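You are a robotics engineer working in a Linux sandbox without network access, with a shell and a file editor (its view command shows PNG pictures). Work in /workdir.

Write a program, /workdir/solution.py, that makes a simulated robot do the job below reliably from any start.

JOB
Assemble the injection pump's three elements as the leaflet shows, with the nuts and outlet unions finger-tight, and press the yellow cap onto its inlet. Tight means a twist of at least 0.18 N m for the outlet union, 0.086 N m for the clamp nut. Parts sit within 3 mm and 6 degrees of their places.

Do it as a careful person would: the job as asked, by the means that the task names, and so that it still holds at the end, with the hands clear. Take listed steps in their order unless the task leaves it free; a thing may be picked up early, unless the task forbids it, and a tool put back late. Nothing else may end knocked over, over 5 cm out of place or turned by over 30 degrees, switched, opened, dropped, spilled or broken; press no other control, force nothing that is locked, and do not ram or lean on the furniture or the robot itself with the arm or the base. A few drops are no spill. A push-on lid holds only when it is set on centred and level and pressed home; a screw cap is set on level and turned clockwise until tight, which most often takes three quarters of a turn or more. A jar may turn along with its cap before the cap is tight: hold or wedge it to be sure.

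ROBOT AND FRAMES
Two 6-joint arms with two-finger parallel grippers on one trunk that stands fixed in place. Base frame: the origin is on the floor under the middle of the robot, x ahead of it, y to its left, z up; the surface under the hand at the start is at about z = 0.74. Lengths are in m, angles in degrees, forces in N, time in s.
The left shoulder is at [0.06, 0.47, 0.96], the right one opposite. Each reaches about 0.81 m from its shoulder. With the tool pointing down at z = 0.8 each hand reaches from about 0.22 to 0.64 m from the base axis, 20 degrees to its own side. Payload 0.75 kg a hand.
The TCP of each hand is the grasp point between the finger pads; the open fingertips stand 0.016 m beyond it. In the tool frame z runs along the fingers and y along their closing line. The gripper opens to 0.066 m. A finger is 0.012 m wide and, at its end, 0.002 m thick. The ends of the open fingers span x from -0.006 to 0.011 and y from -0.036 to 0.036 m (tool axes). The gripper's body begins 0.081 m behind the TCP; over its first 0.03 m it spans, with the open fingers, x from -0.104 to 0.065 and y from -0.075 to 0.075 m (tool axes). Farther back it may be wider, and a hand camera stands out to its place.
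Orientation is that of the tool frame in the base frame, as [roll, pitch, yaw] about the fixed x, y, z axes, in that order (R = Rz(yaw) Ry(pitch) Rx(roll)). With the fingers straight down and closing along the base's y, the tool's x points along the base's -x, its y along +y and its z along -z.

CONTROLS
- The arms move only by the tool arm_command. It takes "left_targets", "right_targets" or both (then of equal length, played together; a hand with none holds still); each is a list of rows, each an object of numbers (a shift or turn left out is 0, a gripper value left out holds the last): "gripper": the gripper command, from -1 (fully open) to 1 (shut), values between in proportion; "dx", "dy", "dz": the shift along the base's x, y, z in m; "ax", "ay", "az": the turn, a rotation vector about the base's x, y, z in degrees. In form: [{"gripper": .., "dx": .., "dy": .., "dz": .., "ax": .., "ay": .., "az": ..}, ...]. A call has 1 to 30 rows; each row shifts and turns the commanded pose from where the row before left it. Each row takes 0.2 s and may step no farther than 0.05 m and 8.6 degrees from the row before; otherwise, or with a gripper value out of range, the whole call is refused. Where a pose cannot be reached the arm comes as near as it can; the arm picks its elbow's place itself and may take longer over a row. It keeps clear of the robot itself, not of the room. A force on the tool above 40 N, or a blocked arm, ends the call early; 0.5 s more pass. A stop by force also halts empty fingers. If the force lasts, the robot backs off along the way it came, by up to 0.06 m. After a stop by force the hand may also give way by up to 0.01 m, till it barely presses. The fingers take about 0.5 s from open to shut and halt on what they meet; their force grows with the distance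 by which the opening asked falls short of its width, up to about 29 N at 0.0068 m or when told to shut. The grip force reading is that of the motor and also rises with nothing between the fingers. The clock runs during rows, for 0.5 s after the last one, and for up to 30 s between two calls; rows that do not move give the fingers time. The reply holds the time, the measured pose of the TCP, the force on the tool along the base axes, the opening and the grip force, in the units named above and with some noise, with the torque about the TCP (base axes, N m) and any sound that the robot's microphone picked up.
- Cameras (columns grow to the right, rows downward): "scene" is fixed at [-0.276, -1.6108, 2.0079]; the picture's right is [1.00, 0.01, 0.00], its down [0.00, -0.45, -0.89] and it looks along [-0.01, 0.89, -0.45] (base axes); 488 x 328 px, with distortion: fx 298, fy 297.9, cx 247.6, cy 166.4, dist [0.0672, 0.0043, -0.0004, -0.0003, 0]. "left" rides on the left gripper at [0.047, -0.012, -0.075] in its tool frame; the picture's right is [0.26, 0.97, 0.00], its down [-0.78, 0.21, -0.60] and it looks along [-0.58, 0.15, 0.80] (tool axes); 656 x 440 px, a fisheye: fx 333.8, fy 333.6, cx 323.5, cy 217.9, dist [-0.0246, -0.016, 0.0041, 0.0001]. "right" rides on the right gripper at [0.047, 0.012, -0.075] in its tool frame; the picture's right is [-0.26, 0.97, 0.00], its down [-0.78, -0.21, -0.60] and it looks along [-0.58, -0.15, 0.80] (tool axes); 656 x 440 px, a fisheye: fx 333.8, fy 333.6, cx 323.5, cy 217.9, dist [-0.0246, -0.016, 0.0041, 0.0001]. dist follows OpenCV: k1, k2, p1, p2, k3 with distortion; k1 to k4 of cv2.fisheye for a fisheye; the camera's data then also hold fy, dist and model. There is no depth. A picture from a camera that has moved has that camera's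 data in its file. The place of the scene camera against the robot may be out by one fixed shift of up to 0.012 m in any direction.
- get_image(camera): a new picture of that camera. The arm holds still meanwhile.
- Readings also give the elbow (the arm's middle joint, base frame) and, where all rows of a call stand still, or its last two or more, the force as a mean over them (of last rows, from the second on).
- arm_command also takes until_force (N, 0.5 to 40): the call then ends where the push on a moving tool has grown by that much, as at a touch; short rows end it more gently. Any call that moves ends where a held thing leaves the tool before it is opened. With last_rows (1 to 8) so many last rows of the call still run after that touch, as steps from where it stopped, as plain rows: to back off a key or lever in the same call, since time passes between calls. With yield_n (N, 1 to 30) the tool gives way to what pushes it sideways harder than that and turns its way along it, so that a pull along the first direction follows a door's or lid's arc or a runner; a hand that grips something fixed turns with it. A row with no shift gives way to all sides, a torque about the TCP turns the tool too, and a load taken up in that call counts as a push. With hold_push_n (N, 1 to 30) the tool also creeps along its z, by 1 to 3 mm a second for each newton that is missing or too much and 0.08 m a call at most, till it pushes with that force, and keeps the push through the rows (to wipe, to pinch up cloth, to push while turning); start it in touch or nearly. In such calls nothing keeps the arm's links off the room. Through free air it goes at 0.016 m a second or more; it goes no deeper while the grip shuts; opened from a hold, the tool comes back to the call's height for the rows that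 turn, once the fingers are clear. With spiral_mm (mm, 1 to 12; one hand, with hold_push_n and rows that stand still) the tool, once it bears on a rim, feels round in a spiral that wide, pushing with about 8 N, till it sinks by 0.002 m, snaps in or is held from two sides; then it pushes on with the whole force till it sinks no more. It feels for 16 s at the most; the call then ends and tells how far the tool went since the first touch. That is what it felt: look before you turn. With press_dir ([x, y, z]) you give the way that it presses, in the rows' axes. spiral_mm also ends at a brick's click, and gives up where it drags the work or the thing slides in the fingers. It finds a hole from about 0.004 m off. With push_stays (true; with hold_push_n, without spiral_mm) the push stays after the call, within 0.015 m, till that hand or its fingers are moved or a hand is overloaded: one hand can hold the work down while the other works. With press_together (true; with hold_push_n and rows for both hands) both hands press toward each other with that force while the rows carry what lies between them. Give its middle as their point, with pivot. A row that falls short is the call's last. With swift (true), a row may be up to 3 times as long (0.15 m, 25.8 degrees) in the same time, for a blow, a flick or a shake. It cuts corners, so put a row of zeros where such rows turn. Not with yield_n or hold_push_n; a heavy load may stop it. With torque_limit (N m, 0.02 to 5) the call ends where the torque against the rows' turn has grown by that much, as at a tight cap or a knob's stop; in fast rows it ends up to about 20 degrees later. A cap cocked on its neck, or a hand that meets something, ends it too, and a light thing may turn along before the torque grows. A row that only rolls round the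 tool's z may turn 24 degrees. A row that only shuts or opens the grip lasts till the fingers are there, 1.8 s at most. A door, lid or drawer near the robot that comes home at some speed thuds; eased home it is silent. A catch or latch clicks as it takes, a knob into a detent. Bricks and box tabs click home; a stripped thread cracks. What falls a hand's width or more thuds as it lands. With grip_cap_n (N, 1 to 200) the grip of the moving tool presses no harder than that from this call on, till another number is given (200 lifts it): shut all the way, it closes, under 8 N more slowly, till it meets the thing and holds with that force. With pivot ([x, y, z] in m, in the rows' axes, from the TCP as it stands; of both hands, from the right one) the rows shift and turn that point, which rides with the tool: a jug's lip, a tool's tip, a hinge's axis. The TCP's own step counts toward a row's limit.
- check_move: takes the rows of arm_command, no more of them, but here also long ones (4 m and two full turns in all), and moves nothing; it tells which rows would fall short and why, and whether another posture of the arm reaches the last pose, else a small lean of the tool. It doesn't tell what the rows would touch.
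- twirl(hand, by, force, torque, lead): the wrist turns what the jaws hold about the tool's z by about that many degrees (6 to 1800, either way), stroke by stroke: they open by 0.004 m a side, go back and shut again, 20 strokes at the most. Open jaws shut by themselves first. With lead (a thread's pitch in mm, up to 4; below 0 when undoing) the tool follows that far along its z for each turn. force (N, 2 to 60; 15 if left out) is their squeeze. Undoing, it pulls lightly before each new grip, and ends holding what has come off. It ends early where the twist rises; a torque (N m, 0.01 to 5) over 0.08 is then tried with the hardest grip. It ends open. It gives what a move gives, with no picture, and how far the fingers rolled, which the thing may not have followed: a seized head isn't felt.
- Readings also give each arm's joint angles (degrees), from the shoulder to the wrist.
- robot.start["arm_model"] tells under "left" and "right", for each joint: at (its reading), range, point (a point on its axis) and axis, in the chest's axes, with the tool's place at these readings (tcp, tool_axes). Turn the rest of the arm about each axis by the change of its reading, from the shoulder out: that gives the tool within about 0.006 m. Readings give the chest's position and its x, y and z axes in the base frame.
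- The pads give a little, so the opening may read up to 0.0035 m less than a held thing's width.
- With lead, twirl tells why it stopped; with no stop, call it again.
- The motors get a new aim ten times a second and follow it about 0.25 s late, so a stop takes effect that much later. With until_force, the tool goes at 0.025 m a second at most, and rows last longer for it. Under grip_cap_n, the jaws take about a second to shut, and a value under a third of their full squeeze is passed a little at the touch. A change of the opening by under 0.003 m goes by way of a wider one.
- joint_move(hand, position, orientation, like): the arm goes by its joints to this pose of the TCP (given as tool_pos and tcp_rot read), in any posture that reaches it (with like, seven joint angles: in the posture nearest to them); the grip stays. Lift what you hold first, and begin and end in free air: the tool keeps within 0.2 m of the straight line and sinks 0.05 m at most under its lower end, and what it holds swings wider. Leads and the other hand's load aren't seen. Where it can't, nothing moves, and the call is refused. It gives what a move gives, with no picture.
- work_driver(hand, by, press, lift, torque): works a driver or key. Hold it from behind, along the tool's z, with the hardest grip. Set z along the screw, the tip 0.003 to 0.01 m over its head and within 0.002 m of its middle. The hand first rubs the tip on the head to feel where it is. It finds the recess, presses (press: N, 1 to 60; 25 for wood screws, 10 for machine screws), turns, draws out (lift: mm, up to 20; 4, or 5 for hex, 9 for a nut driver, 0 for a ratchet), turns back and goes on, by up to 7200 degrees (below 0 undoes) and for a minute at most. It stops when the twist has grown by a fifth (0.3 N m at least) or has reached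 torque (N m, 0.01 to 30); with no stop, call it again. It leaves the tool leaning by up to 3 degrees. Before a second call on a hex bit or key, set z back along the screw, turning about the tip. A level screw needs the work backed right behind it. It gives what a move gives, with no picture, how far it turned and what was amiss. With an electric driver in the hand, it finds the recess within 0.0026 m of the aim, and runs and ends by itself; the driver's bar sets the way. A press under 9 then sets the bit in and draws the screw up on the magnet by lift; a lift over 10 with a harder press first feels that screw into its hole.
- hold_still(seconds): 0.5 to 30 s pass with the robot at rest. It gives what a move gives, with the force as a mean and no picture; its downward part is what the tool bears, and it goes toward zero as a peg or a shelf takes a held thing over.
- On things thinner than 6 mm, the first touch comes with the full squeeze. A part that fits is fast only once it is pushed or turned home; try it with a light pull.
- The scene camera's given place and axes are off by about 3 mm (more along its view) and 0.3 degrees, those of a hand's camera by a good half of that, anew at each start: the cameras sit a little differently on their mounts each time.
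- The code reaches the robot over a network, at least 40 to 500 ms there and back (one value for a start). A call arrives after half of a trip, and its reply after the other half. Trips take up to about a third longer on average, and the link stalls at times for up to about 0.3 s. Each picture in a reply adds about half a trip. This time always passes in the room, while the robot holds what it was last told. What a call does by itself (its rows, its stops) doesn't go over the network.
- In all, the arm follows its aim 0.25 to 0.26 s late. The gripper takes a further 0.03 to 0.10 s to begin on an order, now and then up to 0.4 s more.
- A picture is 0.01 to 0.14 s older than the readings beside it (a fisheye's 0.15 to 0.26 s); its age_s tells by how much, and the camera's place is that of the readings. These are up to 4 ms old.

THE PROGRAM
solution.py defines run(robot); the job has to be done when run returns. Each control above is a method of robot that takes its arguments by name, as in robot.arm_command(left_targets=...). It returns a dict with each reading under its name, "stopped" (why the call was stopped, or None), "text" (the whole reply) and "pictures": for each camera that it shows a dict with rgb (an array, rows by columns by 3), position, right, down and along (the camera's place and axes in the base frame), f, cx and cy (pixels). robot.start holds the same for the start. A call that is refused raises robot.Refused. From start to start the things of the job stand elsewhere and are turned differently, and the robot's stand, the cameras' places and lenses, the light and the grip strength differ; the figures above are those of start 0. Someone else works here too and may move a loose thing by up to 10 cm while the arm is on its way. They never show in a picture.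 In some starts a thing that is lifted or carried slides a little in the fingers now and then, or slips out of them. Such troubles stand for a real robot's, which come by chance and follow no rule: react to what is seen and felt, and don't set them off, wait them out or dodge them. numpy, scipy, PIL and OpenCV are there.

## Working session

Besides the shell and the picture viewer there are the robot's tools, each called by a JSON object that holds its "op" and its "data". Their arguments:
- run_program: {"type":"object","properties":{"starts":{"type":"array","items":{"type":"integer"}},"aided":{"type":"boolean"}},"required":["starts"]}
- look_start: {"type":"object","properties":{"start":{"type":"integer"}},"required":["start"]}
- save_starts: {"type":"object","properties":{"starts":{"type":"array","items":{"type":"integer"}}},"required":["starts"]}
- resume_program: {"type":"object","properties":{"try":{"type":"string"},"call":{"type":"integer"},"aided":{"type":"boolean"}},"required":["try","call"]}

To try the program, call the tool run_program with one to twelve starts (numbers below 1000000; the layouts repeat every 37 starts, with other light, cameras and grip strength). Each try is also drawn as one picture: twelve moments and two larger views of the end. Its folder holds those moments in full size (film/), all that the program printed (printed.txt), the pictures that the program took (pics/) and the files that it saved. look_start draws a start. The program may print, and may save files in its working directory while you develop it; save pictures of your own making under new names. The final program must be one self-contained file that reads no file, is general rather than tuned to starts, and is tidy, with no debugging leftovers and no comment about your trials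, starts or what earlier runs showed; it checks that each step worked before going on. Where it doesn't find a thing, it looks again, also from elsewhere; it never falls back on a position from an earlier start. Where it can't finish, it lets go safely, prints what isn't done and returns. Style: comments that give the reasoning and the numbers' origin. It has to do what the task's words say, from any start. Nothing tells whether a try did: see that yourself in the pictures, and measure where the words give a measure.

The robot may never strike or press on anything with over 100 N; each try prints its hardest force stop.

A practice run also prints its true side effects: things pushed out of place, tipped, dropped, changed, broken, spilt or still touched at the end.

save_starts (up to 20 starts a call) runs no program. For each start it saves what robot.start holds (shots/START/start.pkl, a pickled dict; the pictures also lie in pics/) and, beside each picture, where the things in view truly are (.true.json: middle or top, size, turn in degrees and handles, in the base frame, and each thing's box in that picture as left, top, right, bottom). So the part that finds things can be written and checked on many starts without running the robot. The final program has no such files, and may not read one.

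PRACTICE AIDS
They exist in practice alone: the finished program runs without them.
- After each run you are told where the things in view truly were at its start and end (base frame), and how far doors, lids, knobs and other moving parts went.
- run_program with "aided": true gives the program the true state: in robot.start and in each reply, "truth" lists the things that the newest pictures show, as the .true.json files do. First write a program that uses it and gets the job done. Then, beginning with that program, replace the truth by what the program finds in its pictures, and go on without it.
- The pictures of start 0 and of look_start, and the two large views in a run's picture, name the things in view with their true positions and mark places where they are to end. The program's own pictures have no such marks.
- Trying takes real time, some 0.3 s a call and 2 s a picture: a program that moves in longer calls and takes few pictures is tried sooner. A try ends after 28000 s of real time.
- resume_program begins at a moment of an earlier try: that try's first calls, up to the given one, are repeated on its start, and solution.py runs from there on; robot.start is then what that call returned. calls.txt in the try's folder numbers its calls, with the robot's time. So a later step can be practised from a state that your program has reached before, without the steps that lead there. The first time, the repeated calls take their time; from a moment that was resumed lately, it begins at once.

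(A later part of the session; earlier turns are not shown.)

{"op": "run_program", "data": {"starts": [0,1,8,11,20,21,22,39,43,44], "aided": true}}

```text
start 0: the program ran to its end; ended at 1083 s after 477 calls; force stops 0; side effects: none; picture: runs/051_start0/film.png
truly, at the start (base frame, m): flanged barrel middle [0.65, 0.363, 0.776], turned -90.0 degrees; valve seat middle [0.453, 0.29, 0.751], turned -72.0 degrees; delivery valve middle [0.495, 0.353, 0.759], turned -90.0 degrees; delivery spring middle [0.498, -0.182, 0.755], turned -103.0 degrees; flanged barrel middle [0.65, 0.305, 0.776], turned -90.0 degrees; valve seat middle [0.529, 0.255, 0.751], turned -97.0 degrees; delivery valve middle [0.495, 0.295, 0.759], turned -90.0 degrees; delivery spring middle [0.495, -0.239, 0.755], turned -89.0 degrees; flanged barrel middle [0.65, 0.247, 0.776], turned -90.0 degrees; valve seat middle [0.443, 0.117, 0.751], turned -79.0 degrees; delivery valve middle [0.495, 0.237, 0.759], turned -90.0 degrees; delivery spring middle [0.503, -0.289, 0.755], turned -84.0 degrees; clamp plate middle [0.65, -0.28, 0.759], turned -90.0 degrees; outlet union middle [0.676, -0.125, 0.769], turned -80.0 degrees; outlet union middle [0.575, -0.222, 0.769], turned -90.0 degrees; outlet union middle [0.578, -0.331, 0.769], turned -101.0 degrees
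truly, at the end (base frame, m): flanged barrel middle [0.565, 0.03, 0.858], turned 90.0 degrees; flanged barrel middle [0.565, -0.02, 0.858], turned -90.0 degrees; valve seat middle [0.529, 0.255, 0.751], turned -97.0 degrees; flanged barrel middle [0.565, 0.08, 0.858], turned 90.0 degrees; valve seat middle [0.443, 0.117, 0.751], turned -79.0 degrees; delivery valve middle [0.495, 0.237, 0.759], turned -90.0 degrees; clamp plate middle [0.716, 0.024, 0.743], turned -89.0 degrees; outlet union middle [0.37, 0.012, 0.769], turned -60.0 degrees; outlet union middle [0.575, -0.222, 0.769], turned -90.0 degrees; outlet union middle [0.37, -0.126, 0.769], turned -79.0 degrees; clamp nut middle [0.431, -0.354, 0.746], turned -76.0 degrees
barrel at y = -50 mm: practice drop
barrel at y = 0 mm: practice drop
barrel at y = 50 mm: the barrel is no longer where it was
barrel at y = 50 mm: practice drop
clamp plate: practice drop
clamp plate: the clamp plate slipped out
clamp plate: no clamp plate can be gripped
clamp plate: no clamp plate can be gripped
clamp plate: no clamp plate can be gripped
clamp plate: no clamp plate can be gripped
FAILED clamp plate Trouble('the clamp plate could not be fitted')
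built 3
wall 991 (robot 669) cpu 204 calls 477 pics 101 MB 358

start 1: the program ran to its end; ended at 1316 s after 634 calls; force stops 0; side effects: none; picture: runs/051_start1/film.png
truly, at the start (base frame, m): flanged barrel middle [0.65, 0.363, 0.776], turned -90.0 degrees; valve seat middle [0.551, 0.361, 0.751], turned -93.0 degrees; delivery valve middle [0.495, 0.353, 0.759], turned -90.0 degrees; delivery spring middle [0.488, -0.183, 0.755], turned -84.0 degrees; flanged barrel middle [0.65, 0.305, 0.776], turned -90.0 degrees; valve seat middle [0.443, 0.211, 0.751], turned -110.0 degrees; delivery valve middle [0.495, 0.295, 0.759], turned -90.0 degrees; delivery spring middle [0.503, -0.245, 0.755], turned -83.0 degrees; flanged barrel middle [0.65, 0.247, 0.776], turned -90.0 degrees; valve seat middle [0.564, 0.237, 0.751], turned -118.0 degrees; delivery valve middle [0.495, 0.237, 0.759], turned -90.0 degrees; delivery spring middle [0.491, -0.3, 0.755], turned -83.0 degrees; clamp plate middle [0.65, -0.28, 0.759], turned -90.0 degrees; outlet union middle [0.582, -0.195, 0.769], turned -71.0 degrees; outlet union middle [0.594, -0.276, 0.769], turned -83.0 degrees; outlet union middle [0.569, -0.329, 0.769], turned -93.0 degrees
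truly, at the end (base frame, m): flanged barrel middle [0.565, -0.02, 0.858], turned -90.0 degrees; valve seat middle [0.551, 0.361, 0.751], turned -93.0 degrees; delivery valve middle [0.495, 0.353, 0.759], turned -90.0 degrees; delivery spring middle [0.488, -0.183, 0.755], turned -84.0 degrees; flanged barrel middle [0.565, 0.03, 0.858], turned -90.0 degrees; valve seat middle [0.443, 0.211, 0.751], turned -110.0 degrees; delivery valve middle [0.495, 0.295, 0.759], turned -90.0 degrees; flanged barrel middle [0.565, 0.08, 0.858], turned -90.0 degrees; valve seat middle [0.564, 0.237, 0.751], turned -118.0 degrees; delivery valve middle [0.495, 0.237, 0.759], turned -90.0 degrees; delivery spring middle [0.347, -0.351, 0.746], turned 93.0 degrees; clamp plate middle [0.65, -0.28, 0.759], turned -90.0 degrees; outlet union middle [0.565, 0.08, 0.915], turned -100.0 degrees; outlet union middle [0.565, -0.02, 0.915], turned 40.0 degrees; outlet union middle [0.565, 0.03, 0.915], turned -139.0 degrees; clamp nut middle [0.565, -0.06, 0.889], turned -80.0 degrees
clamp nut at y = -90 mm: practice drop
outlet union at y = 0 mm: practice drop
outlet union at y = -50 mm: practice drop
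outlet union at y = -50 mm: the outlet union has to be gripped another way
outlet union at y = -50 mm: the outlet union has to be gripped another way
outlet union at y = 50 mm: practice drop
dust cap: practice drop
built 8
wall 1169 (robot 876) cpu 163 calls 634 pics 131 MB 495

start 8: the program ran to its end; ended at 1367 s after 849 calls; force stops 0; side effects: none; picture: runs/051_start8/film.png
truly, at the start (base frame, m): flanged barrel middle [0.65, 0.363, 0.776], turned -90.0 degrees; valve seat middle [0.455, 0.375, 0.751], turned -54.0 degrees; delivery spring middle [0.487, -0.197, 0.755], turned -85.0 degrees; flanged barrel middle [0.65, 0.305, 0.776], turned -90.0 degrees; valve seat middle [0.44, 0.306, 0.751], turned -63.0 degrees; delivery valve middle [0.495, 0.295, 0.759], turned -90.0 degrees; delivery spring middle [0.5, -0.226, 0.755], turned -82.0 degrees; flanged barrel middle [0.65, 0.247, 0.776], turned -90.0 degrees; valve seat middle [0.451, 0.145, 0.751], turned -90.0 degrees; delivery valve middle [0.495, 0.237, 0.759], turned -90.0 degrees; delivery spring middle [0.503, -0.299, 0.755], turned -88.0 degrees; clamp plate middle [0.65, -0.28, 0.759], turned -90.0 degrees; outlet union middle [0.594, -0.196, 0.769], turned -93.0 degrees; outlet union middle [0.451, -0.139, 0.769], turned -54.0 degrees; outlet union middle [0.584, -0.33, 0.769], turned -115.0 degrees; clamp nut middle [0.433, -0.311, 0.746], turned -111.0 degrees
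truly, at the end (base frame, m): flanged barrel middle [0.565, 0.03, 0.858], turned -89.0 degrees; flanged barrel middle [0.65, 0.305, 0.776], turned -90.0 degrees; valve seat middle [0.565, 0.031, 0.885], turned -110.0 degrees; flanged barrel middle [0.65, 0.247, 0.776], turned -90.0 degrees; delivery valve middle [0.565, 0.031, 0.896], turned -75.0 degrees; delivery spring middle [0.565, 0.03, 0.912], turned -123.0 degrees; clamp plate middle [0.65, -0.28, 0.759], turned -90.0 degrees; outlet union middle [0.594, -0.196, 0.769], turned -93.0 degrees; outlet union middle [0.451, -0.139, 0.769], turned -54.0 degrees; outlet union middle [0.584, -0.33, 0.769], turned -115.0 degrees; dust cap middle [0.507, 0.102, 0.855], turned 175.0 degrees
clamp nut at y = -90 mm: practice drop
clamp nut at y = -90 mm: the jaws did not close on the clamp nut as they should
clamp nut at y = 90 mm: the clamp nut is no longer where it was
clamp nut at y = 90 mm: no clamp nut was found
clamp nut at y = 90 mm: the clamp nut is no longer where it was
clamp nut at y = 90 mm: no clamp nut was found
clamp nut at y = 90 mm: no clamp nut was found
FAILED clamp nut at y = 90 mm RuntimeError('given up')
valve seat at y = 0 mm: practice drop
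delivery valve at y = 0 mm: practice drop
delivery spring at y = 0 mm: practice drop
dust cap: practice drop
built 6
wall 1309 (robot 973) cpu 179 calls 849 pics 222 MB 511

start 11: the program ran to its end; ended at 1199 s after 676 calls; force stops 0; side effects: none; picture: runs/051_start11/film.png
truly, at the start (base frame, m): flanged barrel middle [0.65, 0.363, 0.776], turned -90.0 degrees; valve seat middle [0.446, 0.301, 0.751], turned -65.0 degrees; delivery valve middle [0.495, 0.353, 0.759], turned -90.0 degrees; delivery spring middle [0.494, -0.206, 0.755], turned -88.0 degrees; flanged barrel middle [0.65, 0.305, 0.776], turned -90.0 degrees; valve seat middle [0.445, 0.187, 0.751], turned -110.0 degrees; delivery spring middle [0.488, -0.269, 0.755], turned -97.0 degrees; flanged barrel middle [0.65, 0.247, 0.776], turned -90.0 degrees; valve seat middle [0.519, 0.197, 0.751], turned -83.0 degrees; delivery valve middle [0.495, 0.237, 0.759], turned -90.0 degrees; delivery spring middle [0.486, -0.301, 0.755], turned -90.0 degrees; clamp plate middle [0.65, -0.28, 0.759], turned -90.0 degrees; outlet union middle [0.581, -0.172, 0.769], turned -93.0 degrees; outlet union middle [0.587, -0.275, 0.769], turned -108.0 degrees; outlet union middle [0.586, -0.339, 0.769], turned -102.0 degrees; clamp nut middle [0.452, -0.404, 0.746], turned -103.0 degrees
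truly, at the end (base frame, m): flanged barrel middle [0.565, 0.03, 0.858], turned -90.0 degrees; valve seat middle [0.446, 0.301, 0.751], turned -65.0 degrees; delivery valve middle [0.495, 0.353, 0.759], turned -90.0 degrees; delivery spring middle [0.494, -0.206, 0.755], turned -88.0 degrees; flanged barrel middle [0.65, 0.305, 0.776], turned -90.0 degrees; valve seat middle [0.566, 0.03, 0.885], turned -152.0 degrees; delivery valve middle [0.566, 0.03, 0.896], turned -60.0 degrees; delivery spring middle [0.566, 0.029, 0.912], turned -117.0 degrees; flanged barrel middle [0.65, 0.247, 0.776], turned -90.0 degrees; valve seat middle [0.466, 0.207, 0.751], turned -82.0 degrees; delivery valve middle [0.436, 0.137, 0.746], turned 156.0 degrees; delivery spring middle [0.363, -0.432, 0.746], turned -32.0 degrees; clamp plate middle [0.65, -0.28, 0.759], turned -90.0 degrees; clamp nut middle [0.565, 0.12, 0.889], turned 90.0 degrees; dust cap middle [0.507, 0.102, 0.855], turned -88.0 degrees
clamp nut at y = -90 mm: practice drop
clamp nut at y = 90 mm: practice drop
clamp nut at y = 90 mm: the hand has met something
valve seat at y = 0 mm: practice drop
delivery valve at y = 0 mm: practice drop
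delivery spring at y = 0 mm: practice drop
dust cap: practice drop
built 7
wall 1121 (robot 814) cpu 127 calls 676 pics 160 MB 509

start 20: the program ran to its end; ended at 1374 s after 739 calls; force stops 0; side effects: none; picture: runs/051_start20/film.png
truly, at the start (base frame, m): flanged barrel middle [0.65, 0.363, 0.776], turned -90.0 degrees; valve seat middle [0.442, 0.236, 0.751], turned -78.0 degrees; delivery spring middle [0.489, -0.21, 0.755], turned -81.0 degrees; flanged barrel middle [0.65, 0.305, 0.776], turned -90.0 degrees; valve seat middle [0.536, 0.313, 0.751], turned -93.0 degrees; delivery valve middle [0.495, 0.295, 0.759], turned -90.0 degrees; delivery spring middle [0.497, -0.268, 0.755], turned -69.0 degrees; flanged barrel middle [0.65, 0.247, 0.776], turned -90.0 degrees; valve seat middle [0.667, 0.15, 0.751], turned -64.0 degrees; delivery valve middle [0.495, 0.237, 0.759], turned -90.0 degrees; delivery spring middle [0.495, -0.308, 0.755], turned -90.0 degrees; clamp plate middle [0.65, -0.28, 0.759], turned -90.0 degrees; outlet union middle [0.579, -0.204, 0.769], turned -63.0 degrees; outlet union middle [0.566, -0.26, 0.769], turned -98.0 degrees; outlet union middle [0.566, -0.321, 0.769], turned -106.0 degrees; clamp nut middle [0.413, -0.401, 0.746], turned -68.0 degrees
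truly, at the end (base frame, m): flanged barrel middle [0.565, 0.03, 0.858], turned -89.0 degrees; valve seat middle [0.566, 0.03, 0.885], turned -122.0 degrees; delivery spring middle [0.489, -0.21, 0.755], turned -81.0 degrees; flanged barrel middle [0.65, 0.305, 0.776], turned -90.0 degrees; valve seat middle [0.61, 0.316, 0.749], turned -8.0 degrees; delivery valve middle [0.566, 0.031, 0.896], turned -71.0 degrees; delivery spring middle [0.566, 0.031, 0.912], turned -30.0 degrees; clamp plate middle [0.65, -0.28, 0.759], turned -90.0 degrees; outlet union middle [0.579, -0.204, 0.769], turned -63.0 degrees; outlet union middle [0.566, -0.26, 0.769], turned -98.0 degrees; outlet union middle [0.566, -0.321, 0.769], turned -106.0 degrees; dust cap middle [0.507, 0.102, 0.855], turned 74.0 degrees
clamp nut at y = -90 mm: practice drop
clamp nut at y = 90 mm: no clamp nut was found
clamp nut at y = 90 mm: no clamp nut was found
FAILED clamp nut at y = 90 mm RuntimeError('given up')
valve seat at y = 0 mm: practice drop
delivery valve at y = 0 mm: practice drop
delivery spring at y = 0 mm: practice drop
dust cap: practice drop
dust cap: the dust cap does not go in
built 6
wall 1223 (robot 960) cpu 134 calls 739 pics 175 MB 510

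start 21: the program ran to its end; ended at 664 s after 314 calls; force stops 0; side effects: none; picture: runs/051_start21/film.png
truly, at the start (base frame, m): flanged barrel middle [0.65, 0.363, 0.776], turned -90.0 degrees; valve seat middle [0.555, 0.337, 0.751], turned -110.0 degrees; delivery valve middle [0.495, 0.353, 0.759], turned -90.0 degrees; delivery spring middle [0.495, -0.191, 0.755], turned -76.0 degrees; flanged barrel middle [0.65, 0.305, 0.776], turned -90.0 degrees; valve seat middle [0.437, 0.264, 0.751], turned -116.0 degrees; delivery valve middle [0.495, 0.295, 0.759], turned -90.0 degrees; delivery spring middle [0.489, -0.227, 0.755], turned -89.0 degrees; flanged barrel middle [0.65, 0.247, 0.776], turned -90.0 degrees; valve seat middle [0.558, 0.211, 0.751], turned -54.0 degrees; delivery valve middle [0.495, 0.237, 0.759], turned -90.0 degrees; delivery spring middle [0.494, -0.295, 0.755], turned -78.0 degrees; clamp plate middle [0.65, -0.28, 0.759], turned -90.0 degrees; outlet union middle [0.597, -0.197, 0.769], turned -100.0 degrees; outlet union middle [0.594, -0.283, 0.769], turned -71.0 degrees; outlet union middle [0.545, -0.229, 0.769], turned -82.0 degrees
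truly, at the end (base frame, m): flanged barrel middle [0.565, 0.03, 0.858], turned 90.0 degrees; valve seat middle [0.547, 0.312, 0.751], turned -115.0 degrees; delivery valve middle [0.495, 0.353, 0.759], turned -90.0 degrees; delivery spring middle [0.495, -0.191, 0.755], turned -76.0 degrees; flanged barrel middle [0.565, -0.02, 0.858], turned -90.0 degrees; valve seat middle [0.437, 0.264, 0.751], turned -116.0 degrees; delivery valve middle [0.495, 0.295, 0.759], turned -90.0 degrees; valve seat middle [0.558, 0.211, 0.751], turned -54.0 degrees; delivery valve middle [0.495, 0.237, 0.759], turned -90.0 degrees; delivery spring middle [0.494, -0.295, 0.755], turned -78.0 degrees; clamp plate middle [0.717, -0.063, 0.743], turned -100.0 degrees; outlet union middle [0.594, -0.283, 0.769], turned -71.0 degrees; outlet union middle [0.545, -0.229, 0.769], turned -82.0 degrees; clamp nut middle [0.545, -0.332, 0.746], turned -121.0 degrees; clamp nut middle [0.577, -0.398, 0.746], turned -115.0 degrees; dust cap middle [0.43, 0.341, 0.748], turned -66.0 degrees
barrel at y = -50 mm: practice drop
barrel at y = 0 mm: practice drop
barrel at y = 50 mm: practice drop
clamp plate: practice drop
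clamp plate: no clamp plate can be gripped
clamp plate: no clamp plate can be gripped
clamp plate: no clamp plate can be gripped
clamp plate: no clamp plate can be gripped
FAILED clamp plate Trouble('the clamp plate could not be fitted')
built 3
wall 616 (robot 414) cpu 122 calls 314 pics 67 MB 367

start 22: the program ran to its end; ended at 1078 s after 567 calls; force stops 0; side effects: none; picture: runs/051_start22/film.png
truly, at the start (base frame, m): flanged barrel middle [0.65, 0.363, 0.776], turned -90.0 degrees; delivery valve middle [0.495, 0.353, 0.759], turned -90.0 degrees; delivery spring middle [0.486, -0.197, 0.755], turned -89.0 degrees; valve seat middle [0.541, 0.28, 0.751], turned -117.0 degrees; delivery valve middle [0.495, 0.295, 0.759], turned -90.0 degrees; delivery spring middle [0.496, -0.25, 0.755], turned -89.0 degrees; valve seat middle [0.464, 0.193, 0.751], turned -61.0 degrees; delivery valve middle [0.495, 0.237, 0.759], turned -90.0 degrees; delivery spring middle [0.499, -0.289, 0.755], turned -76.0 degrees; clamp plate middle [0.65, -0.28, 0.759], turned -90.0 degrees; outlet union middle [0.544, -0.201, 0.769], turned -98.0 degrees; outlet union middle [0.58, -0.259, 0.769], turned -83.0 degrees; outlet union middle [0.585, -0.322, 0.769], turned -102.0 degrees; dust cap middle [0.462, 0.301, 0.748], turned -104.0 degrees
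truly, at the end (base frame, m): flanged barrel middle [0.565, 0.08, 0.858], turned -90.0 degrees; valve seat middle [0.541, 0.28, 0.751], turned -117.0 degrees; flanged barrel middle [0.565, 0.03, 0.858], turned -90.0 degrees; valve seat middle [0.464, 0.193, 0.751], turned -61.0 degrees; delivery valve middle [0.495, 0.237, 0.759], turned -90.0 degrees; clamp plate middle [0.65, -0.28, 0.759], turned -90.0 degrees; outlet union middle [0.565, -0.02, 0.915], turned 40.0 degrees; outlet union middle [0.565, 0.03, 0.915], turned -140.0 degrees; outlet union middle [0.565, 0.08, 0.915], turned 80.0 degrees; dust cap middle [0.507, 0.102, 0.855], turned 164.0 degrees
clamp nut at y = -90 mm: practice drop
outlet union at y = 0 mm: practice drop
outlet union at y = -50 mm: practice drop
outlet union at y = 50 mm: practice drop
dust cap: practice drop
built 8
wall 1082 (robot 762) cpu 134 calls 567 pics 109 MB 364

start 39: the program ran to its end; ended at 759 s after 335 calls; force stops 0; side effects: none; picture: runs/051_start39/film.png
truly, at the start (base frame, m): flanged barrel middle [0.65, 0.363, 0.776], turned -90.0 degrees; valve seat middle [0.581, 0.358, 0.751], turned -121.0 degrees; delivery valve middle [0.495, 0.353, 0.759], turned -90.0 degrees; delivery spring middle [0.487, -0.206, 0.755], turned -89.0 degrees; flanged barrel middle [0.65, 0.305, 0.776], turned -90.0 degrees; valve seat middle [0.687, 0.175, 0.751], turned -67.0 degrees; delivery valve middle [0.495, 0.295, 0.759], turned -90.0 degrees; delivery spring middle [0.501, -0.259, 0.755], turned -94.0 degrees; flanged barrel middle [0.65, 0.247, 0.776], turned -90.0 degrees; valve seat middle [0.545, 0.208, 0.751], turned -97.0 degrees; delivery valve middle [0.495, 0.237, 0.759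], turned -90.0 degrees; delivery spring middle [0.492, -0.296, 0.755], turned -97.0 degrees; clamp plate middle [0.65, -0.28, 0.759], turned -90.0 degrees; outlet union middle [0.443, -0.076, 0.769], turned -74.0 degrees; outlet union middle [0.595, -0.205, 0.769], turned -71.0 degrees; outlet union middle [0.465, -0.359, 0.769], turned -87.0 degrees
truly, at the end (base frame, m): flanged barrel middle [0.565, 0.08, 0.858], turned 89.0 degrees; valve seat middle [0.581, 0.358, 0.751], turned -121.0 degrees; flanged barrel middle [0.565, -0.02, 0.858], turned -91.0 degrees; valve seat middle [0.687, 0.175, 0.751], turned -67.0 degrees; flanged barrel middle [0.565, 0.03, 0.858], turned -90.0 degrees; valve seat middle [0.545, 0.208, 0.751], turned -97.0 degrees; delivery valve middle [0.495, 0.237, 0.759], turned -90.0 degrees; clamp plate middle [0.695, -0.079, 0.743], turned -82.0 degrees; outlet union middle [0.443, -0.076, 0.769], turned -74.0 degrees; outlet union middle [0.595, -0.205, 0.769], turned -71.0 degrees; outlet union middle [0.465, -0.359, 0.769], turned -87.0 degrees; clamp nut middle [0.47, -0.423, 0.746], turned -101.0 degrees
barrel at y = -50 mm: practice drop
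barrel at y = -50 mm: the hand has met something
barrel at y = 0 mm: practice drop
barrel at y = 50 mm: practice drop
barrel at y = 50 mm: the barrel is no longer where it was
clamp plate: practice drop
clamp plate: no clamp plate can be gripped
clamp plate: no clamp plate can be gripped
clamp plate: no clamp plate can be gripped
clamp plate: no clamp plate can be gripped
FAILED clamp plate Trouble('the clamp plate could not be fitted')
built 3
wall 661 (robot 449) cpu 125 calls 335 pics 68 MB 303

start 43: the program ran to its end; ended at 1369 s after 642 calls; force stops 0; side effects: none; picture: runs/051_start43/film.png
truly, at the start (base frame, m): flanged barrel middle [0.65, 0.363, 0.776], turned -90.0 degrees; valve seat middle [0.459, 0.301, 0.751], turned -68.0 degrees; delivery valve middle [0.495, 0.353, 0.759], turned -90.0 degrees; delivery spring middle [0.5, -0.212, 0.755], turned -83.0 degrees; flanged barrel middle [0.65, 0.305, 0.776], turned -90.0 degrees; valve seat middle [0.466, 0.202, 0.751], turned -95.0 degrees; delivery valve middle [0.495, 0.295, 0.759], turned -90.0 degrees; delivery spring middle [0.498, -0.264, 0.755], turned -95.0 degrees; flanged barrel middle [0.65, 0.247, 0.776], turned -90.0 degrees; valve seat middle [0.649, 0.187, 0.751], turned -118.0 degrees; delivery valve middle [0.495, 0.237, 0.759], turned -90.0 degrees; delivery spring middle [0.495, -0.297, 0.755], turned -86.0 degrees; clamp plate middle [0.65, -0.28, 0.759], turned -90.0 degrees; outlet union middle [0.586, -0.185, 0.769], turned -74.0 degrees; outlet union middle [0.579, -0.258, 0.769], turned -84.0 degrees; outlet union middle [0.442, -0.356, 0.769], turned -116.0 degrees
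truly, at the end (base frame, m): flanged barrel middle [0.565, 0.03, 0.858], turned -90.0 degrees; valve seat middle [0.459, 0.301, 0.751], turned -68.0 degrees; delivery valve middle [0.495, 0.353, 0.759], turned -90.0 degrees; delivery spring middle [0.5, -0.212, 0.755], turned -83.0 degrees; flanged barrel middle [0.565, 0.08, 0.858], turned -89.0 degrees; valve seat middle [0.466, 0.202, 0.751], turned -95.0 degrees; delivery valve middle [0.495, 0.295, 0.759], turned -90.0 degrees; delivery spring middle [0.498, -0.264, 0.755], turned -95.0 degrees; flanged barrel middle [0.565, -0.02, 0.858], turned -90.0 degrees; valve seat middle [0.649, 0.187, 0.751], turned -118.0 degrees; delivery valve middle [0.495, 0.237, 0.759], turned -90.0 degrees; clamp plate middle [0.65, -0.28, 0.759], turned -90.0 degrees; outlet union middle [0.565, 0.08, 0.915], turned 140.0 degrees; clamp nut middle [0.565, -0.06, 0.889], turned -19.0 degrees; clamp nut middle [0.525, -0.474, 0.748], turned 15.0 degrees; dust cap middle [0.507, 0.102, 0.855], turned 40.0 degrees
clamp nut at y = -90 mm: practice drop
outlet union at y = 0 mm: practice drop
outlet union at y = -50 mm: practice drop
outlet union at y = 50 mm: practice drop
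dust cap: practice drop
built 8
wall 1123 (robot 879) cpu 155 calls 642 pics 135 MB 506

start 44: the program ran to its end; ended at 1203 s after 557 calls; force stops 0; side effects: none; picture: runs/051_start44/film.png
truly, at the start (base frame, m): flanged barrel middle [0.65, 0.363, 0.776], turned -90.0 degrees; valve seat middle [0.54, 0.36, 0.751], turned -60.0 degrees; delivery valve middle [0.495, 0.353, 0.759], turned -90.0 degrees; delivery spring middle [0.496, -0.192, 0.755], turned -94.0 degrees; flanged barrel middle [0.65, 0.305, 0.776], turned -90.0 degrees; valve seat middle [0.555, 0.288, 0.751], turned -107.0 degrees; delivery valve middle [0.495, 0.295, 0.759], turned -90.0 degrees; delivery spring middle [0.495, -0.265, 0.755], turned -85.0 degrees; flanged barrel middle [0.65, 0.247, 0.776], turned -90.0 degrees; valve seat middle [0.594, 0.235, 0.751], turned -93.0 degrees; delivery valve middle [0.495, 0.237, 0.759], turned -90.0 degrees; delivery spring middle [0.491, -0.32, 0.755], turned -89.0 degrees; clamp plate middle [0.65, -0.28, 0.759], turned -90.0 degrees; outlet union middle [0.444, -0.164, 0.769], turned -96.0 degrees; outlet union middle [0.596, -0.232, 0.769], turned -93.0 degrees; outlet union middle [0.575, -0.298, 0.769], turned -71.0 degrees
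truly, at the end (base frame, m): flanged barrel middle [0.565, 0.03, 0.858], turned -89.0 degrees; delivery valve middle [0.566, 0.03, 0.896], turned -161.0 degrees; flanged barrel middle [0.65, 0.305, 0.776], turned -90.0 degrees; valve seat middle [0.566, 0.029, 0.885], turned -89.0 degrees; delivery spring middle [0.565, 0.031, 0.912], turned -55.0 degrees; delivery valve middle [0.442, 0.193, 0.746], turned -121.0 degrees; delivery spring middle [0.477, -0.031, 0.749], turned -96.0 degrees; clamp plate middle [0.65, -0.28, 0.759], turned -90.0 degrees; outlet union middle [0.444, -0.164, 0.769], turned -96.0 degrees; outlet union middle [0.596, -0.232, 0.769], turned -93.0 degrees; outlet union middle [0.575, -0.298, 0.769], turned -71.0 degrees; clamp nut middle [0.565, 0.12, 0.889], turned 29.0 degrees; dust cap middle [0.507, 0.102, 0.855], turned -47.0 degrees
clamp nut at y = -90 mm: practice drop
clamp nut at y = 90 mm: practice drop
valve seat at y = 0 mm: practice drop
delivery valve at y = 0 mm: practice drop
delivery spring at y = 0 mm: practice drop
dust cap: practice drop
built 7
wall 1067 (robot 774) cpu 121 calls 557 pics 123 MB 508
```

```bash
cd /workdir; for s in 0 21 39; do grep -A70 -e "----- clamp plate" runs/051_start$s/notes.txt | cut -c1-200 | grep -E "fetch|carried|DROP|found|plan|!!|rake|down" | head -22; echo; done; for r in 050_start52 045_start24 045_start30; do grep -A40 -e "----- clamp plate" runs/$r/notes.txt | cut -c1-200 | grep -E "fetch|carried|DROP|found|!!" | head -5; echo; done
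```

```text
371 plan -6.76
372 fetch right outlet union 12.76 15.00 40.55 0.0469 0.0047
383 carried [586.8 553.3 451.6 349.7 326.7 357.1 380.0 -323.8 -328.5 -321.1 -293.9 -230.3 -151.6 -120.0 780.2 779.8 777.5 772.3 768.6 769.0 770.0]
388 down [0.4 0.5 0.7 0.0 0.0 -0.1]
391 plan -0.0367
391 fetch right clamp plate -0.0367 51.41 90.55 0.08 0.0047
402 carried [663.0 667.5 669.0 649.8 598.9 578.0 572.7 -271.8 -264.4 -196.9 -113.0 -0.4 32.9 39.5 799.2 820.2 885.7 932.5 958.8 944.2 923.3]
403 DROP clamp plate [659.7 -171.6 919.4]
418 found clamp plate 0.83 [668.4 -262.5 760.7]
418 plan -inf
418 fetch right clamp plate 15.39 20.00 0.36 0.19 0.33
429 carried [665.6 665.6 664.3 664.3 662.9 662.9 662.3 -264.5 -264.5 -267.5 -267.5 -270.4 -270.4 -271.8 793.3 793.3 791.7 791.7 790.0 790.0 789.3]
434 down [-0.4 0.3 -0.6 0.1 0.0 0.2]
437 plan -0.0052
437 fetch right clamp plate -0.0052 51.41 90.55 0.00 0.0047
450 carried [658.6 663.3 666.0 648.2 598.6 578.0 572.7 -272.5 -265.1 -197.8 -113.8 -0.7 32.9 39.5 798.0 818.9 884.2 931.3 958.4 944.1 923.3]
451 !! arm_command None stopped in row 19 (right hand): the held thing left the tool; the commanded pose is now the measured one []
469 found clamp plate 0.82 [724.0 35.6 744.1]
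469 plan -inf

277 plan 3.24
278 fetch right clamp plate 3.24 50.73 89.58 0.09 0.0061
288 carried [646.6 651.7 656.2 639.9 591.5 571.2 566.0 -286.7 -279.4 -212.3 -128.1 -14.5 19.3 26.0 793.8 814.3 880.1 928.3 957.4 944.1 923.8]
289 DROP clamp plate [576.7 -8.9 961.6]
306 found clamp plate 0.97 [716.6 -68.0 744.6]
306 plan -inf
308 plan -inf
310 plan -inf
311 plan -inf

298 plan 0.94
299 fetch right clamp plate 0.94 51.41 89.93 0.24 0.0156
309 carried [654.4 659.2 662.3 644.7 595.3 574.8 569.5 -277.7 -270.3 -203.1 -119.1 -5.8 27.9 34.5 796.0 816.8 882.4 930.1 958.2 944.3 923.7]
310 !! arm_command thud None []
310 DROP clamp plate [579.0 4.1 960.2]
327 found clamp plate 0.87 [698.8 -74.8 742.8]
327 plan -inf
329 plan -inf
331 plan -inf
332 plan -inf

224 fetch right clamp plate 3.60 50.73 89.13 0.26 0.0295
234 carried [648.3 653.9 658.8 634.0 598.5 574.5 568.1 -289.7 -280.6 -237.7 -107.2 -26.4 14.9 23.5 793.6 817.0 862.6 937.9 957.2 945.7 923.6]
235 !! arm_command None stopped in row 12 (right hand): the held thing left the tool; the commanded pose is now the measured one []
251 found clamp plate 0.93 [671.9 -221.2 752.0]
251 fetch right clamp plate -0.40 50.00 39.12 26.09 0.0295

172 fetch right outlet union 11.74 15.00 60.69 0.0292 0.0084
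182 carried [606.0 613.0 596.4 539.8 439.4 393.5 380.0 -292.4 -280.5 -201.3 -100.3 3.7 24.9 20.0 785.1 822.9 903.9 931.0 878.1 812.1 770.0]
190 fetch right clamp plate 0.66 51.41 90.69 0.0192 0.0084
200 carried [655.8 660.5 662.8 644.5 594.2 573.5 568.2 -274.4 -267.0 -199.8 -116.0 -3.3 30.1 36.8 796.5 817.4 883.3 931.0 958.8 944.9 924.2]
201 !! arm_command None stopped in row 9 (right hand): the held thing left the tool; the commanded pose is now the measured one []

181 fetch right clamp plate 0.68 50.73 89.51 0.0677 0.0229
193 !! arm_command None stopped in row 14 (right hand): the held thing left the tool; the commanded pose is now the measured one []
209 found clamp plate 0.79 [709.1 -279.3 745.0]
209 fetch right clamp plate 15.18 30.00 -0.42 0.93 0.37
219 carried [708.2 707.2 700.7 687.5 671.6 659.5 652.9 -278.6 -275.1 -266.4 -254.2 -243.3 -237.2 -235.7 781.5 790.0 800.4 806.8 805.5 798.9 789.0]
```

```bash
cd /workdir && for s in 8 20; do grep -A170 -e "----- clamp nut at y = -90" runs/051_start$s/notes.txt | cut -c1-180 | grep -E "fetch|carried|DROP|found|plan|!!|rake|down|inspect|closed|TROUBLE|candidate clamp nut 0\.[2-9]" | head -42; echo; done
```

```text
101 plan 10.24
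102 fetch right clamp nut 10.24 30.00 39.63 0.0060 0.0362
105 inspect [-1.0 0.4 0.5 0.0 0.0 -3.3] 0.77 132 T[-2.0 0.9 1.0] y-111 t0 z-123
109 closed 13.20 [-0.1 -0.2 1.0 -0.1 0.1 -0.3]
112 carried [429.4 405.6 381.4 421.9 500.8 549.2 563.5 -314.1 -315.7 -295.1 -231.6 -138.4 -76.0 -61.4 781.0 783.2 798.9 837.0 889.1 919.6 923.1]
113 DROP clamp nut [448.4 -201.3 863.5]
113 TROUBLE lib.Trouble: practice drop ['mount', 'attempt', 'insert', 'insert', 'carry', 'travel', 'follow']
128   candidate clamp nut 0.47 0.10 [467.8 -244.7 745.9] 179.25 T[-1.5 1.9 3.3] y76 t104 z-129
128   candidate clamp nut 0.45 0.35 [471.3 -244.9 747.8] 104.00 T[-4.9 2.0 1.4] y76 t104 z-129
152   candidate clamp nut 0.47 0.10 [468.0 -244.4 745.8] 179.40 T[-1.7 1.5 3.3] y76 t104 z-129
152   candidate clamp nut 0.31 0.35 [471.6 -244.9 747.8] 104.00 T[-5.2 2.0 1.4] y76 t104 z-129
202   candidate clamp nut 0.47 0.10 [468.0 -244.4 745.8] 179.40 T[-1.7 1.5 3.3] y76 t104 z-129
202 found clamp nut 0.47 [468.0 -244.4 745.8]
202   candidate clamp nut 0.31 0.35 [471.6 -244.9 747.8] 104.00 T[-5.2 2.0 1.4] y76 t104 z-129
202 plan 10.16
202 fetch right clamp nut 10.16 30.00 39.63 0.0030 0.0362
205 inspect [-1.1 1.2 2.1 0.0 0.0 -2.3] 0.76 148 T--
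208 closed 0.00 [-0.8 -0.2 0.8 -0.2 0.3 0.3]
208 TROUBLE lib.Trouble: the jaws did not close on the clamp nut as they should ['mount', 'attempt', 'bring', 'fetch']
222   candidate clamp nut 0.92 0.00 [559.6 -368.9 745.4] 0.0031 T[-4.1 1.5 1.9] y-150 t0 z-123
222 found clamp nut 0.92 [559.6 -368.9 745.4]
222   candidate clamp nut 0.72 0.10 [558.0 -367.9 745.3] 178.77 T[-2.4 0.5 2.0] y-150 t0 z-123
222   candidate clamp nut 0.52 0.11 [757.6 -195.7 744.7] 179.33 T--
222   candidate clamp nut 0.45 0.35 [558.5 -369.0 748.0] 104.90 T[-2.9 1.5 -0.7] y-150 t0 z-123
222   candidate clamp nut 0.41 0.10 [470.0 -226.1 745.1] 179.42 T[-3.5 -16.8 4.1] y76 t104 z-129
222   candidate clamp nut 0.34 0.10 [491.3 -190.6 745.2] 0.0012 T[-24.6 -52.5 3.9] y76 t104 z-129
222   candidate clamp nut 0.26 0.11 [599.1 -320.6 745.3] 0.0037 T[-43.2 -47.1 2.0] y-150 t0 z-123
222   candidate clamp nut 0.22 0.21 [599.5 -318.0 745.7] 176.85 T[-43.6 -49.7 1.6] y-150 t0 z-123
222 plan 9.41
222 fetch right clamp nut 9.41 30.00 39.63 0.0031 0.0362
225 inspect [-1.0 0.9 2.1 0.0 0.0 -1.3] 0.73 149 T[-3.0 0.5 -0.2] y-150 t0 z-123
229 closed 12.90 [-0.9 -0.1 -0.5 -0.3 0.0 0.2]
232 carried [557.7 527.9 482.8 476.9 513.1 545.9 563.5 -369.0 -364.2 -334.9 -269.3 -165.5 -84.9 -61.4 782.7 788.2 805.2 835.6 880.4 914.8 923.1]
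245 plan -inf
245 fetch right clamp nut -8.73 145.00 169.63 179.40 104.03
248 inspect [2.5 -4.4 0.3 -0.6 -1.6 18.1] 0.40 79 T[-4.4 5.9 3.1] y76 t104 z-129
248 TROUBLE lib.Trouble: the clamp nut is no longer where it was ['mount', 'attempt', 'bring', 'fetch', 'inspect']
262   candidate clamp nut 0.27 0.25 [468.0 -244.8 745.4] 179.63 T[-1.7 1.9 3.8] y76 t104 z-129
262   candidate clamp nut 0.22 0.47 [483.2 -87.9 747.8] 103.23 T--
262   candidate clamp nut 0.20 0.46 [483.3 -75.4 747.8] 103.05 T--
286   candidate clamp nut 0.28 0.25 [468.4 -244.9 745.1] 178.15 T[-2.1 2.0 4.1] y76 t104 z-129
336   candidate clamp nut 0.27 0.25 [468.4 -244.9 745.1] 178.15 T[-2.1 2.0 4.1] y76 t104 z-129

112 plan 10.17
113 fetch right clamp nut 10.17 35.00 39.15 0.0037 0.0390
116 inspect [1.6 2.6 2.8 0.0 0.0 -7.1] 0.76 141 T[-4.6 -0.4 -0.5] y-68 t0 z-123
120 closed 13.40 [-0.9 0.9 0.6 -0.2 0.6 -0.1]
123 carried [411.9 403.3 420.7 482.8 533.2 560.8 568.1 -403.7 -398.1 -353.4 -250.7 -148.6 -76.2 -64.1 783.3 785.1 801.3 839.2 883.0 918.5 923.0]
124 DROP clamp nut [562.2 -74.4 929.1]
124 TROUBLE lib.Trouble: practice drop ['mount', 'attempt', 'insert', 'insert', 'carry', 'travel', 'follow']
215 plan 10.17
215 fetch right clamp nut 10.17 30.00 39.15 0.0086 0.0390
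218 inspect [-1.0 2.9 2.4 0.0 0.0 3.8] 0.74 137 T[-6.2 -3.7 -0.3] y-111 t0 z-123
222 closed 13.50 [-0.2 -1.2 1.1 0.0 -0.3 0.1]
225 carried [592.0 565.4 513.4 500.3 524.2 553.4 568.1 -404.1 -397.8 -354.3 -266.1 -167.5 -83.4 -64.1 785.3 789.0 807.2 843.8 884.5 917.4 923.0]
275   candidate clamp nut 0.22 0.35 [511.3 366.5 747.8] 104.00 T--
325 TROUBLE lib.Trouble: no clamp nut was found ['mount', 'attempt', 'bring']
365   candidate clamp nut 0.20 0.37 [510.4 366.5 747.8] 104.00 T--
415 TROUBLE lib.Trouble: no clamp nut was found ['mount', 'attempt', 'bring']
    raise Trouble('no %s was found' % place.kind.name)
lib.Trouble: no clamp nut was found
417 plan 10.27
418 fetch left valve seat 10.27 35.00 -40.85 0.0214 0.0390
421 inspect [0.5 0.4 0.4 0.0 0.0 0.0] 0.73 146 T[0.6 -0.6 -0.7] y-93 t0 z-123
426 closed 13.20 [-0.3 -0.1 0.9 -0.4 0.4 0.1]
429 carried [544.7 520.8 489.5 498.3 533.0 556.2 569.5 308.9 319.4 311.2 244.1 114.4 45.2 25.9 781.8 788.5 814.8 852.1 901.2 919.0 918.0]
430 DROP valve seat [547.9 64.3 935.2]
430 TROUBLE lib.Trouble: practice drop ['mount', 'attempt', 'insert', 'insert', 'carry', 'travel', 'follow']
445 found valve seat 0.88 [619.4 312.4 749.5]
445 plan 10.18
445 fetch left valve seat 10.18 35.00 -40.85 0.0064 0.0390
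448 inspect [0.3 0.2 0.3 0.0 0.0 0.0] 0.81 146 T[0.6 0.4 -1.1] y-78 t0 z-123
452 closed 14.00 [-0.5 0.2 0.9 -0.3 0.4 -0.2]
455 carried [447.9 431.4 418.8 453.0 514.3 556.2 569.5 234.1 250.3 262.8 209.6 106.1 40.7 25.9 780.8 786.0 807.7 849.3 897.9 919.3 918.0]
```

```bash
cd /workdir && ls && wc -l src/* && cat solution.py | head -20 && diff -r old/src_049 src | head -400
```

```text
__pycache__
build.py
dev
final.py
lib.py
mont.py
old
onefile.py
pics
runs
shots
solution.py
src
start0
tab.py
   177 src/10_kin.py
   160 src/20_shape.py
    99 src/22_view.py
   109 src/24_fit.py
   134 src/26_models.py
   206 src/30_arm.py
    85 src/40_calib.py
   253 src/42_search.py
   241 src/50_bench.py
   187 src/55_plan.py
   271 src/60_handle.py
   255 src/70_job.py
  2177 total
import sys; sys.path[:0]=['/workdir','/workdir/dev']
from harness import *
def run(robot):
    import random
    n=int(os.getcwd().split('start')[-1]); random.seed(n+500); Tap.quick=2
    only,drops=[((0,1,2,3,4,5),(0,1,2,3,4,5)),((0,1,2,4,15,16,17,18),(4,15,16,17,18)),((1,4,5,7,10,13,18),(4,5,7,10,13,18))][n%3]
    full(robot,only=only,drops={k:random.uniform(0.2,0.8) for k in drops},noscrew=(4,5,15,16,17),limit=1200)
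diff -r old/src_049/42_search.py src/42_search.py
82c82
<     def __init__(self, views, pump):
---
>     def __init__(self, views, pump, layout):
88,89d87
<         # A part may also have fallen onto the pump's base plate.
<         self.grid[self.under(PUMP_BODY[:1], pump, 0), 2] += PUMP_BODY[0].high - PUMP_BODY[0].low
90a89,92
>         # A part may also have fallen onto the pump's base plate or onto a holder.
>         self.ground = self.grid.copy()
>         for prism, placed in [(PUMP_BODY[0], pump)] + [(each, old.pose) for old in layout for each in old.kind.holder]:
>             self.ground[self.under([prism], placed, 0), 2] = placed[2, 3] + prism.high
126c128,129
<         middles = self.grid[self.free] + part.middle * UP
---
>         racked = laid_out and stance[2, 3] > 0
>         middles = (self.grid if racked else self.ground)[self.free] + part.middle * UP
diff -r old/src_049/50_bench.py src/50_bench.py
65,66c65,66
<         """Note the part at a place, or None. Only those that fit snugly give edges to go by."""
<         self.built = {where: what for where, what in {**self.built, place: part}.items() if what}
---
>         """Note the part at a place. Only those that fit snugly give edges to go by."""
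>         self.built[place] = part
212c212
<         scan = Scan(views, self.pump)
---
>         scan = Scan(views, self.pump, self.layout)
230c230,231
<         Until the whole table has been seen, only a clear find counts."""
---
>         Until the whole table has been seen, only a clear find counts. If the last hunt was in vain,
>         even a poor one is worth a close look."""
233,234c234,235
<         views = []
<         for batch, least in ((posts[:4], 0.68), (posts[4:12], 0.58), (posts[12:], 0.42)):
---
>         views, lowest = [], 0.15 if self.missing() == self.unfound else 0.42
>         for batch, least in ((posts[:4], 0.68), (posts[4:12], 0.58), (posts[12:], lowest)):
diff -r old/src_049/60_handle.py src/60_handle.py
33a34,36
>             # One picture leaves the depth open. That comes from what was known, not from where the fit began.
>             pull = part.prior()[:, :3] @ gap(part.pose, fit.pose)[:3]
>             fit.pose = nudge(fit.pose, np.linalg.solve(fit.information + part.prior(), pull))
122c125,126
<         return self.pictures(arm, [facing(middle, heading, 35 * DEG, 0, 0.235)])[0]
---
>         tools = [facing(middle, heading, lean * DEG, 0, 0.235) for lean in (35, 42, 49)]    # leaning adds reach
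>         return self.pictures(arm, [next((tool for tool in tools if comfortable(arm.joints_for(tool))), tools[-1])])[0]
237,238c241,242
<         goes in thirds, so as to stop at the first sign of that."""
<         arm, kind, last, lift = plan.arm, place.kind, -STROKE / 2, 0
---
>         goes in thirds, so as to stop as soon as that is certain."""
>         arm, kind, last, lift, signs = plan.arm, place.kind, -STROKE / 2, 0, 0
255c259
<                 torque = arm.reply[arm.hand + '_torque'][2]
---
>                 torque, slid_off = arm.reply[arm.hand + '_torque'][2], arm.width < 0.85 * kind.width
257,258c261,264
<                 # While the part turns freely, the width keeps within 0.3 mm and friction reads as under 0.2 N m.
<                 if arm.width > width + 0.45 * MM or torque > 0.2 + 1.2 * place.twist:
---
>                 # While the part turns freely, the width keeps within 0.3 mm and friction reads as under 0.12 N m.
>                 # Both may stray, friction up to 0.2 N m, so a weaker sign has to come twice running.
>                 signs = signs + 1 if slid_off or arm.width > width + 0.45 * MM or torque > 0.12 + place.twist else 0
>                 if signs == 2 or torque > 0.2 + 1.2 * place.twist:
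260c266
<                 if arm.width < 0.85 * kind.width:
---
>                 if slid_off:
diff -r old/src_049/70_job.py src/70_job.py
136c136
<         """What is seen at a place: first from where the hand has let go, then from farther off."""
---
>         """What is seen at a place: first from where the hand has let go, then against other backgrounds."""
139,140c139,140
<         for swing in (-15, 15):
<             yield self.locate(self.peer(arm, place, swing * DEG), place)
---
>         for viewer, swing in ((arm, -15), (arm, 15), (self.other(arm), 15)):
>             yield self.locate(self.peer(self.use(viewer.hand), place, swing * DEG), place)
221c221
<         """Try a place up to ten times, but not beyond the same trouble three times in a row."""
---
>         """Try a place up to ten times, but not beyond the same trouble four times in a row."""
223c223
<         while len(troubles) < 10 and troubles[-3:] != troubles[-1:] * 3 or not troubles:
---
>         while len(troubles) < 10 and troubles[-4:] != troubles[-1:] * 4 or not troubles:
```

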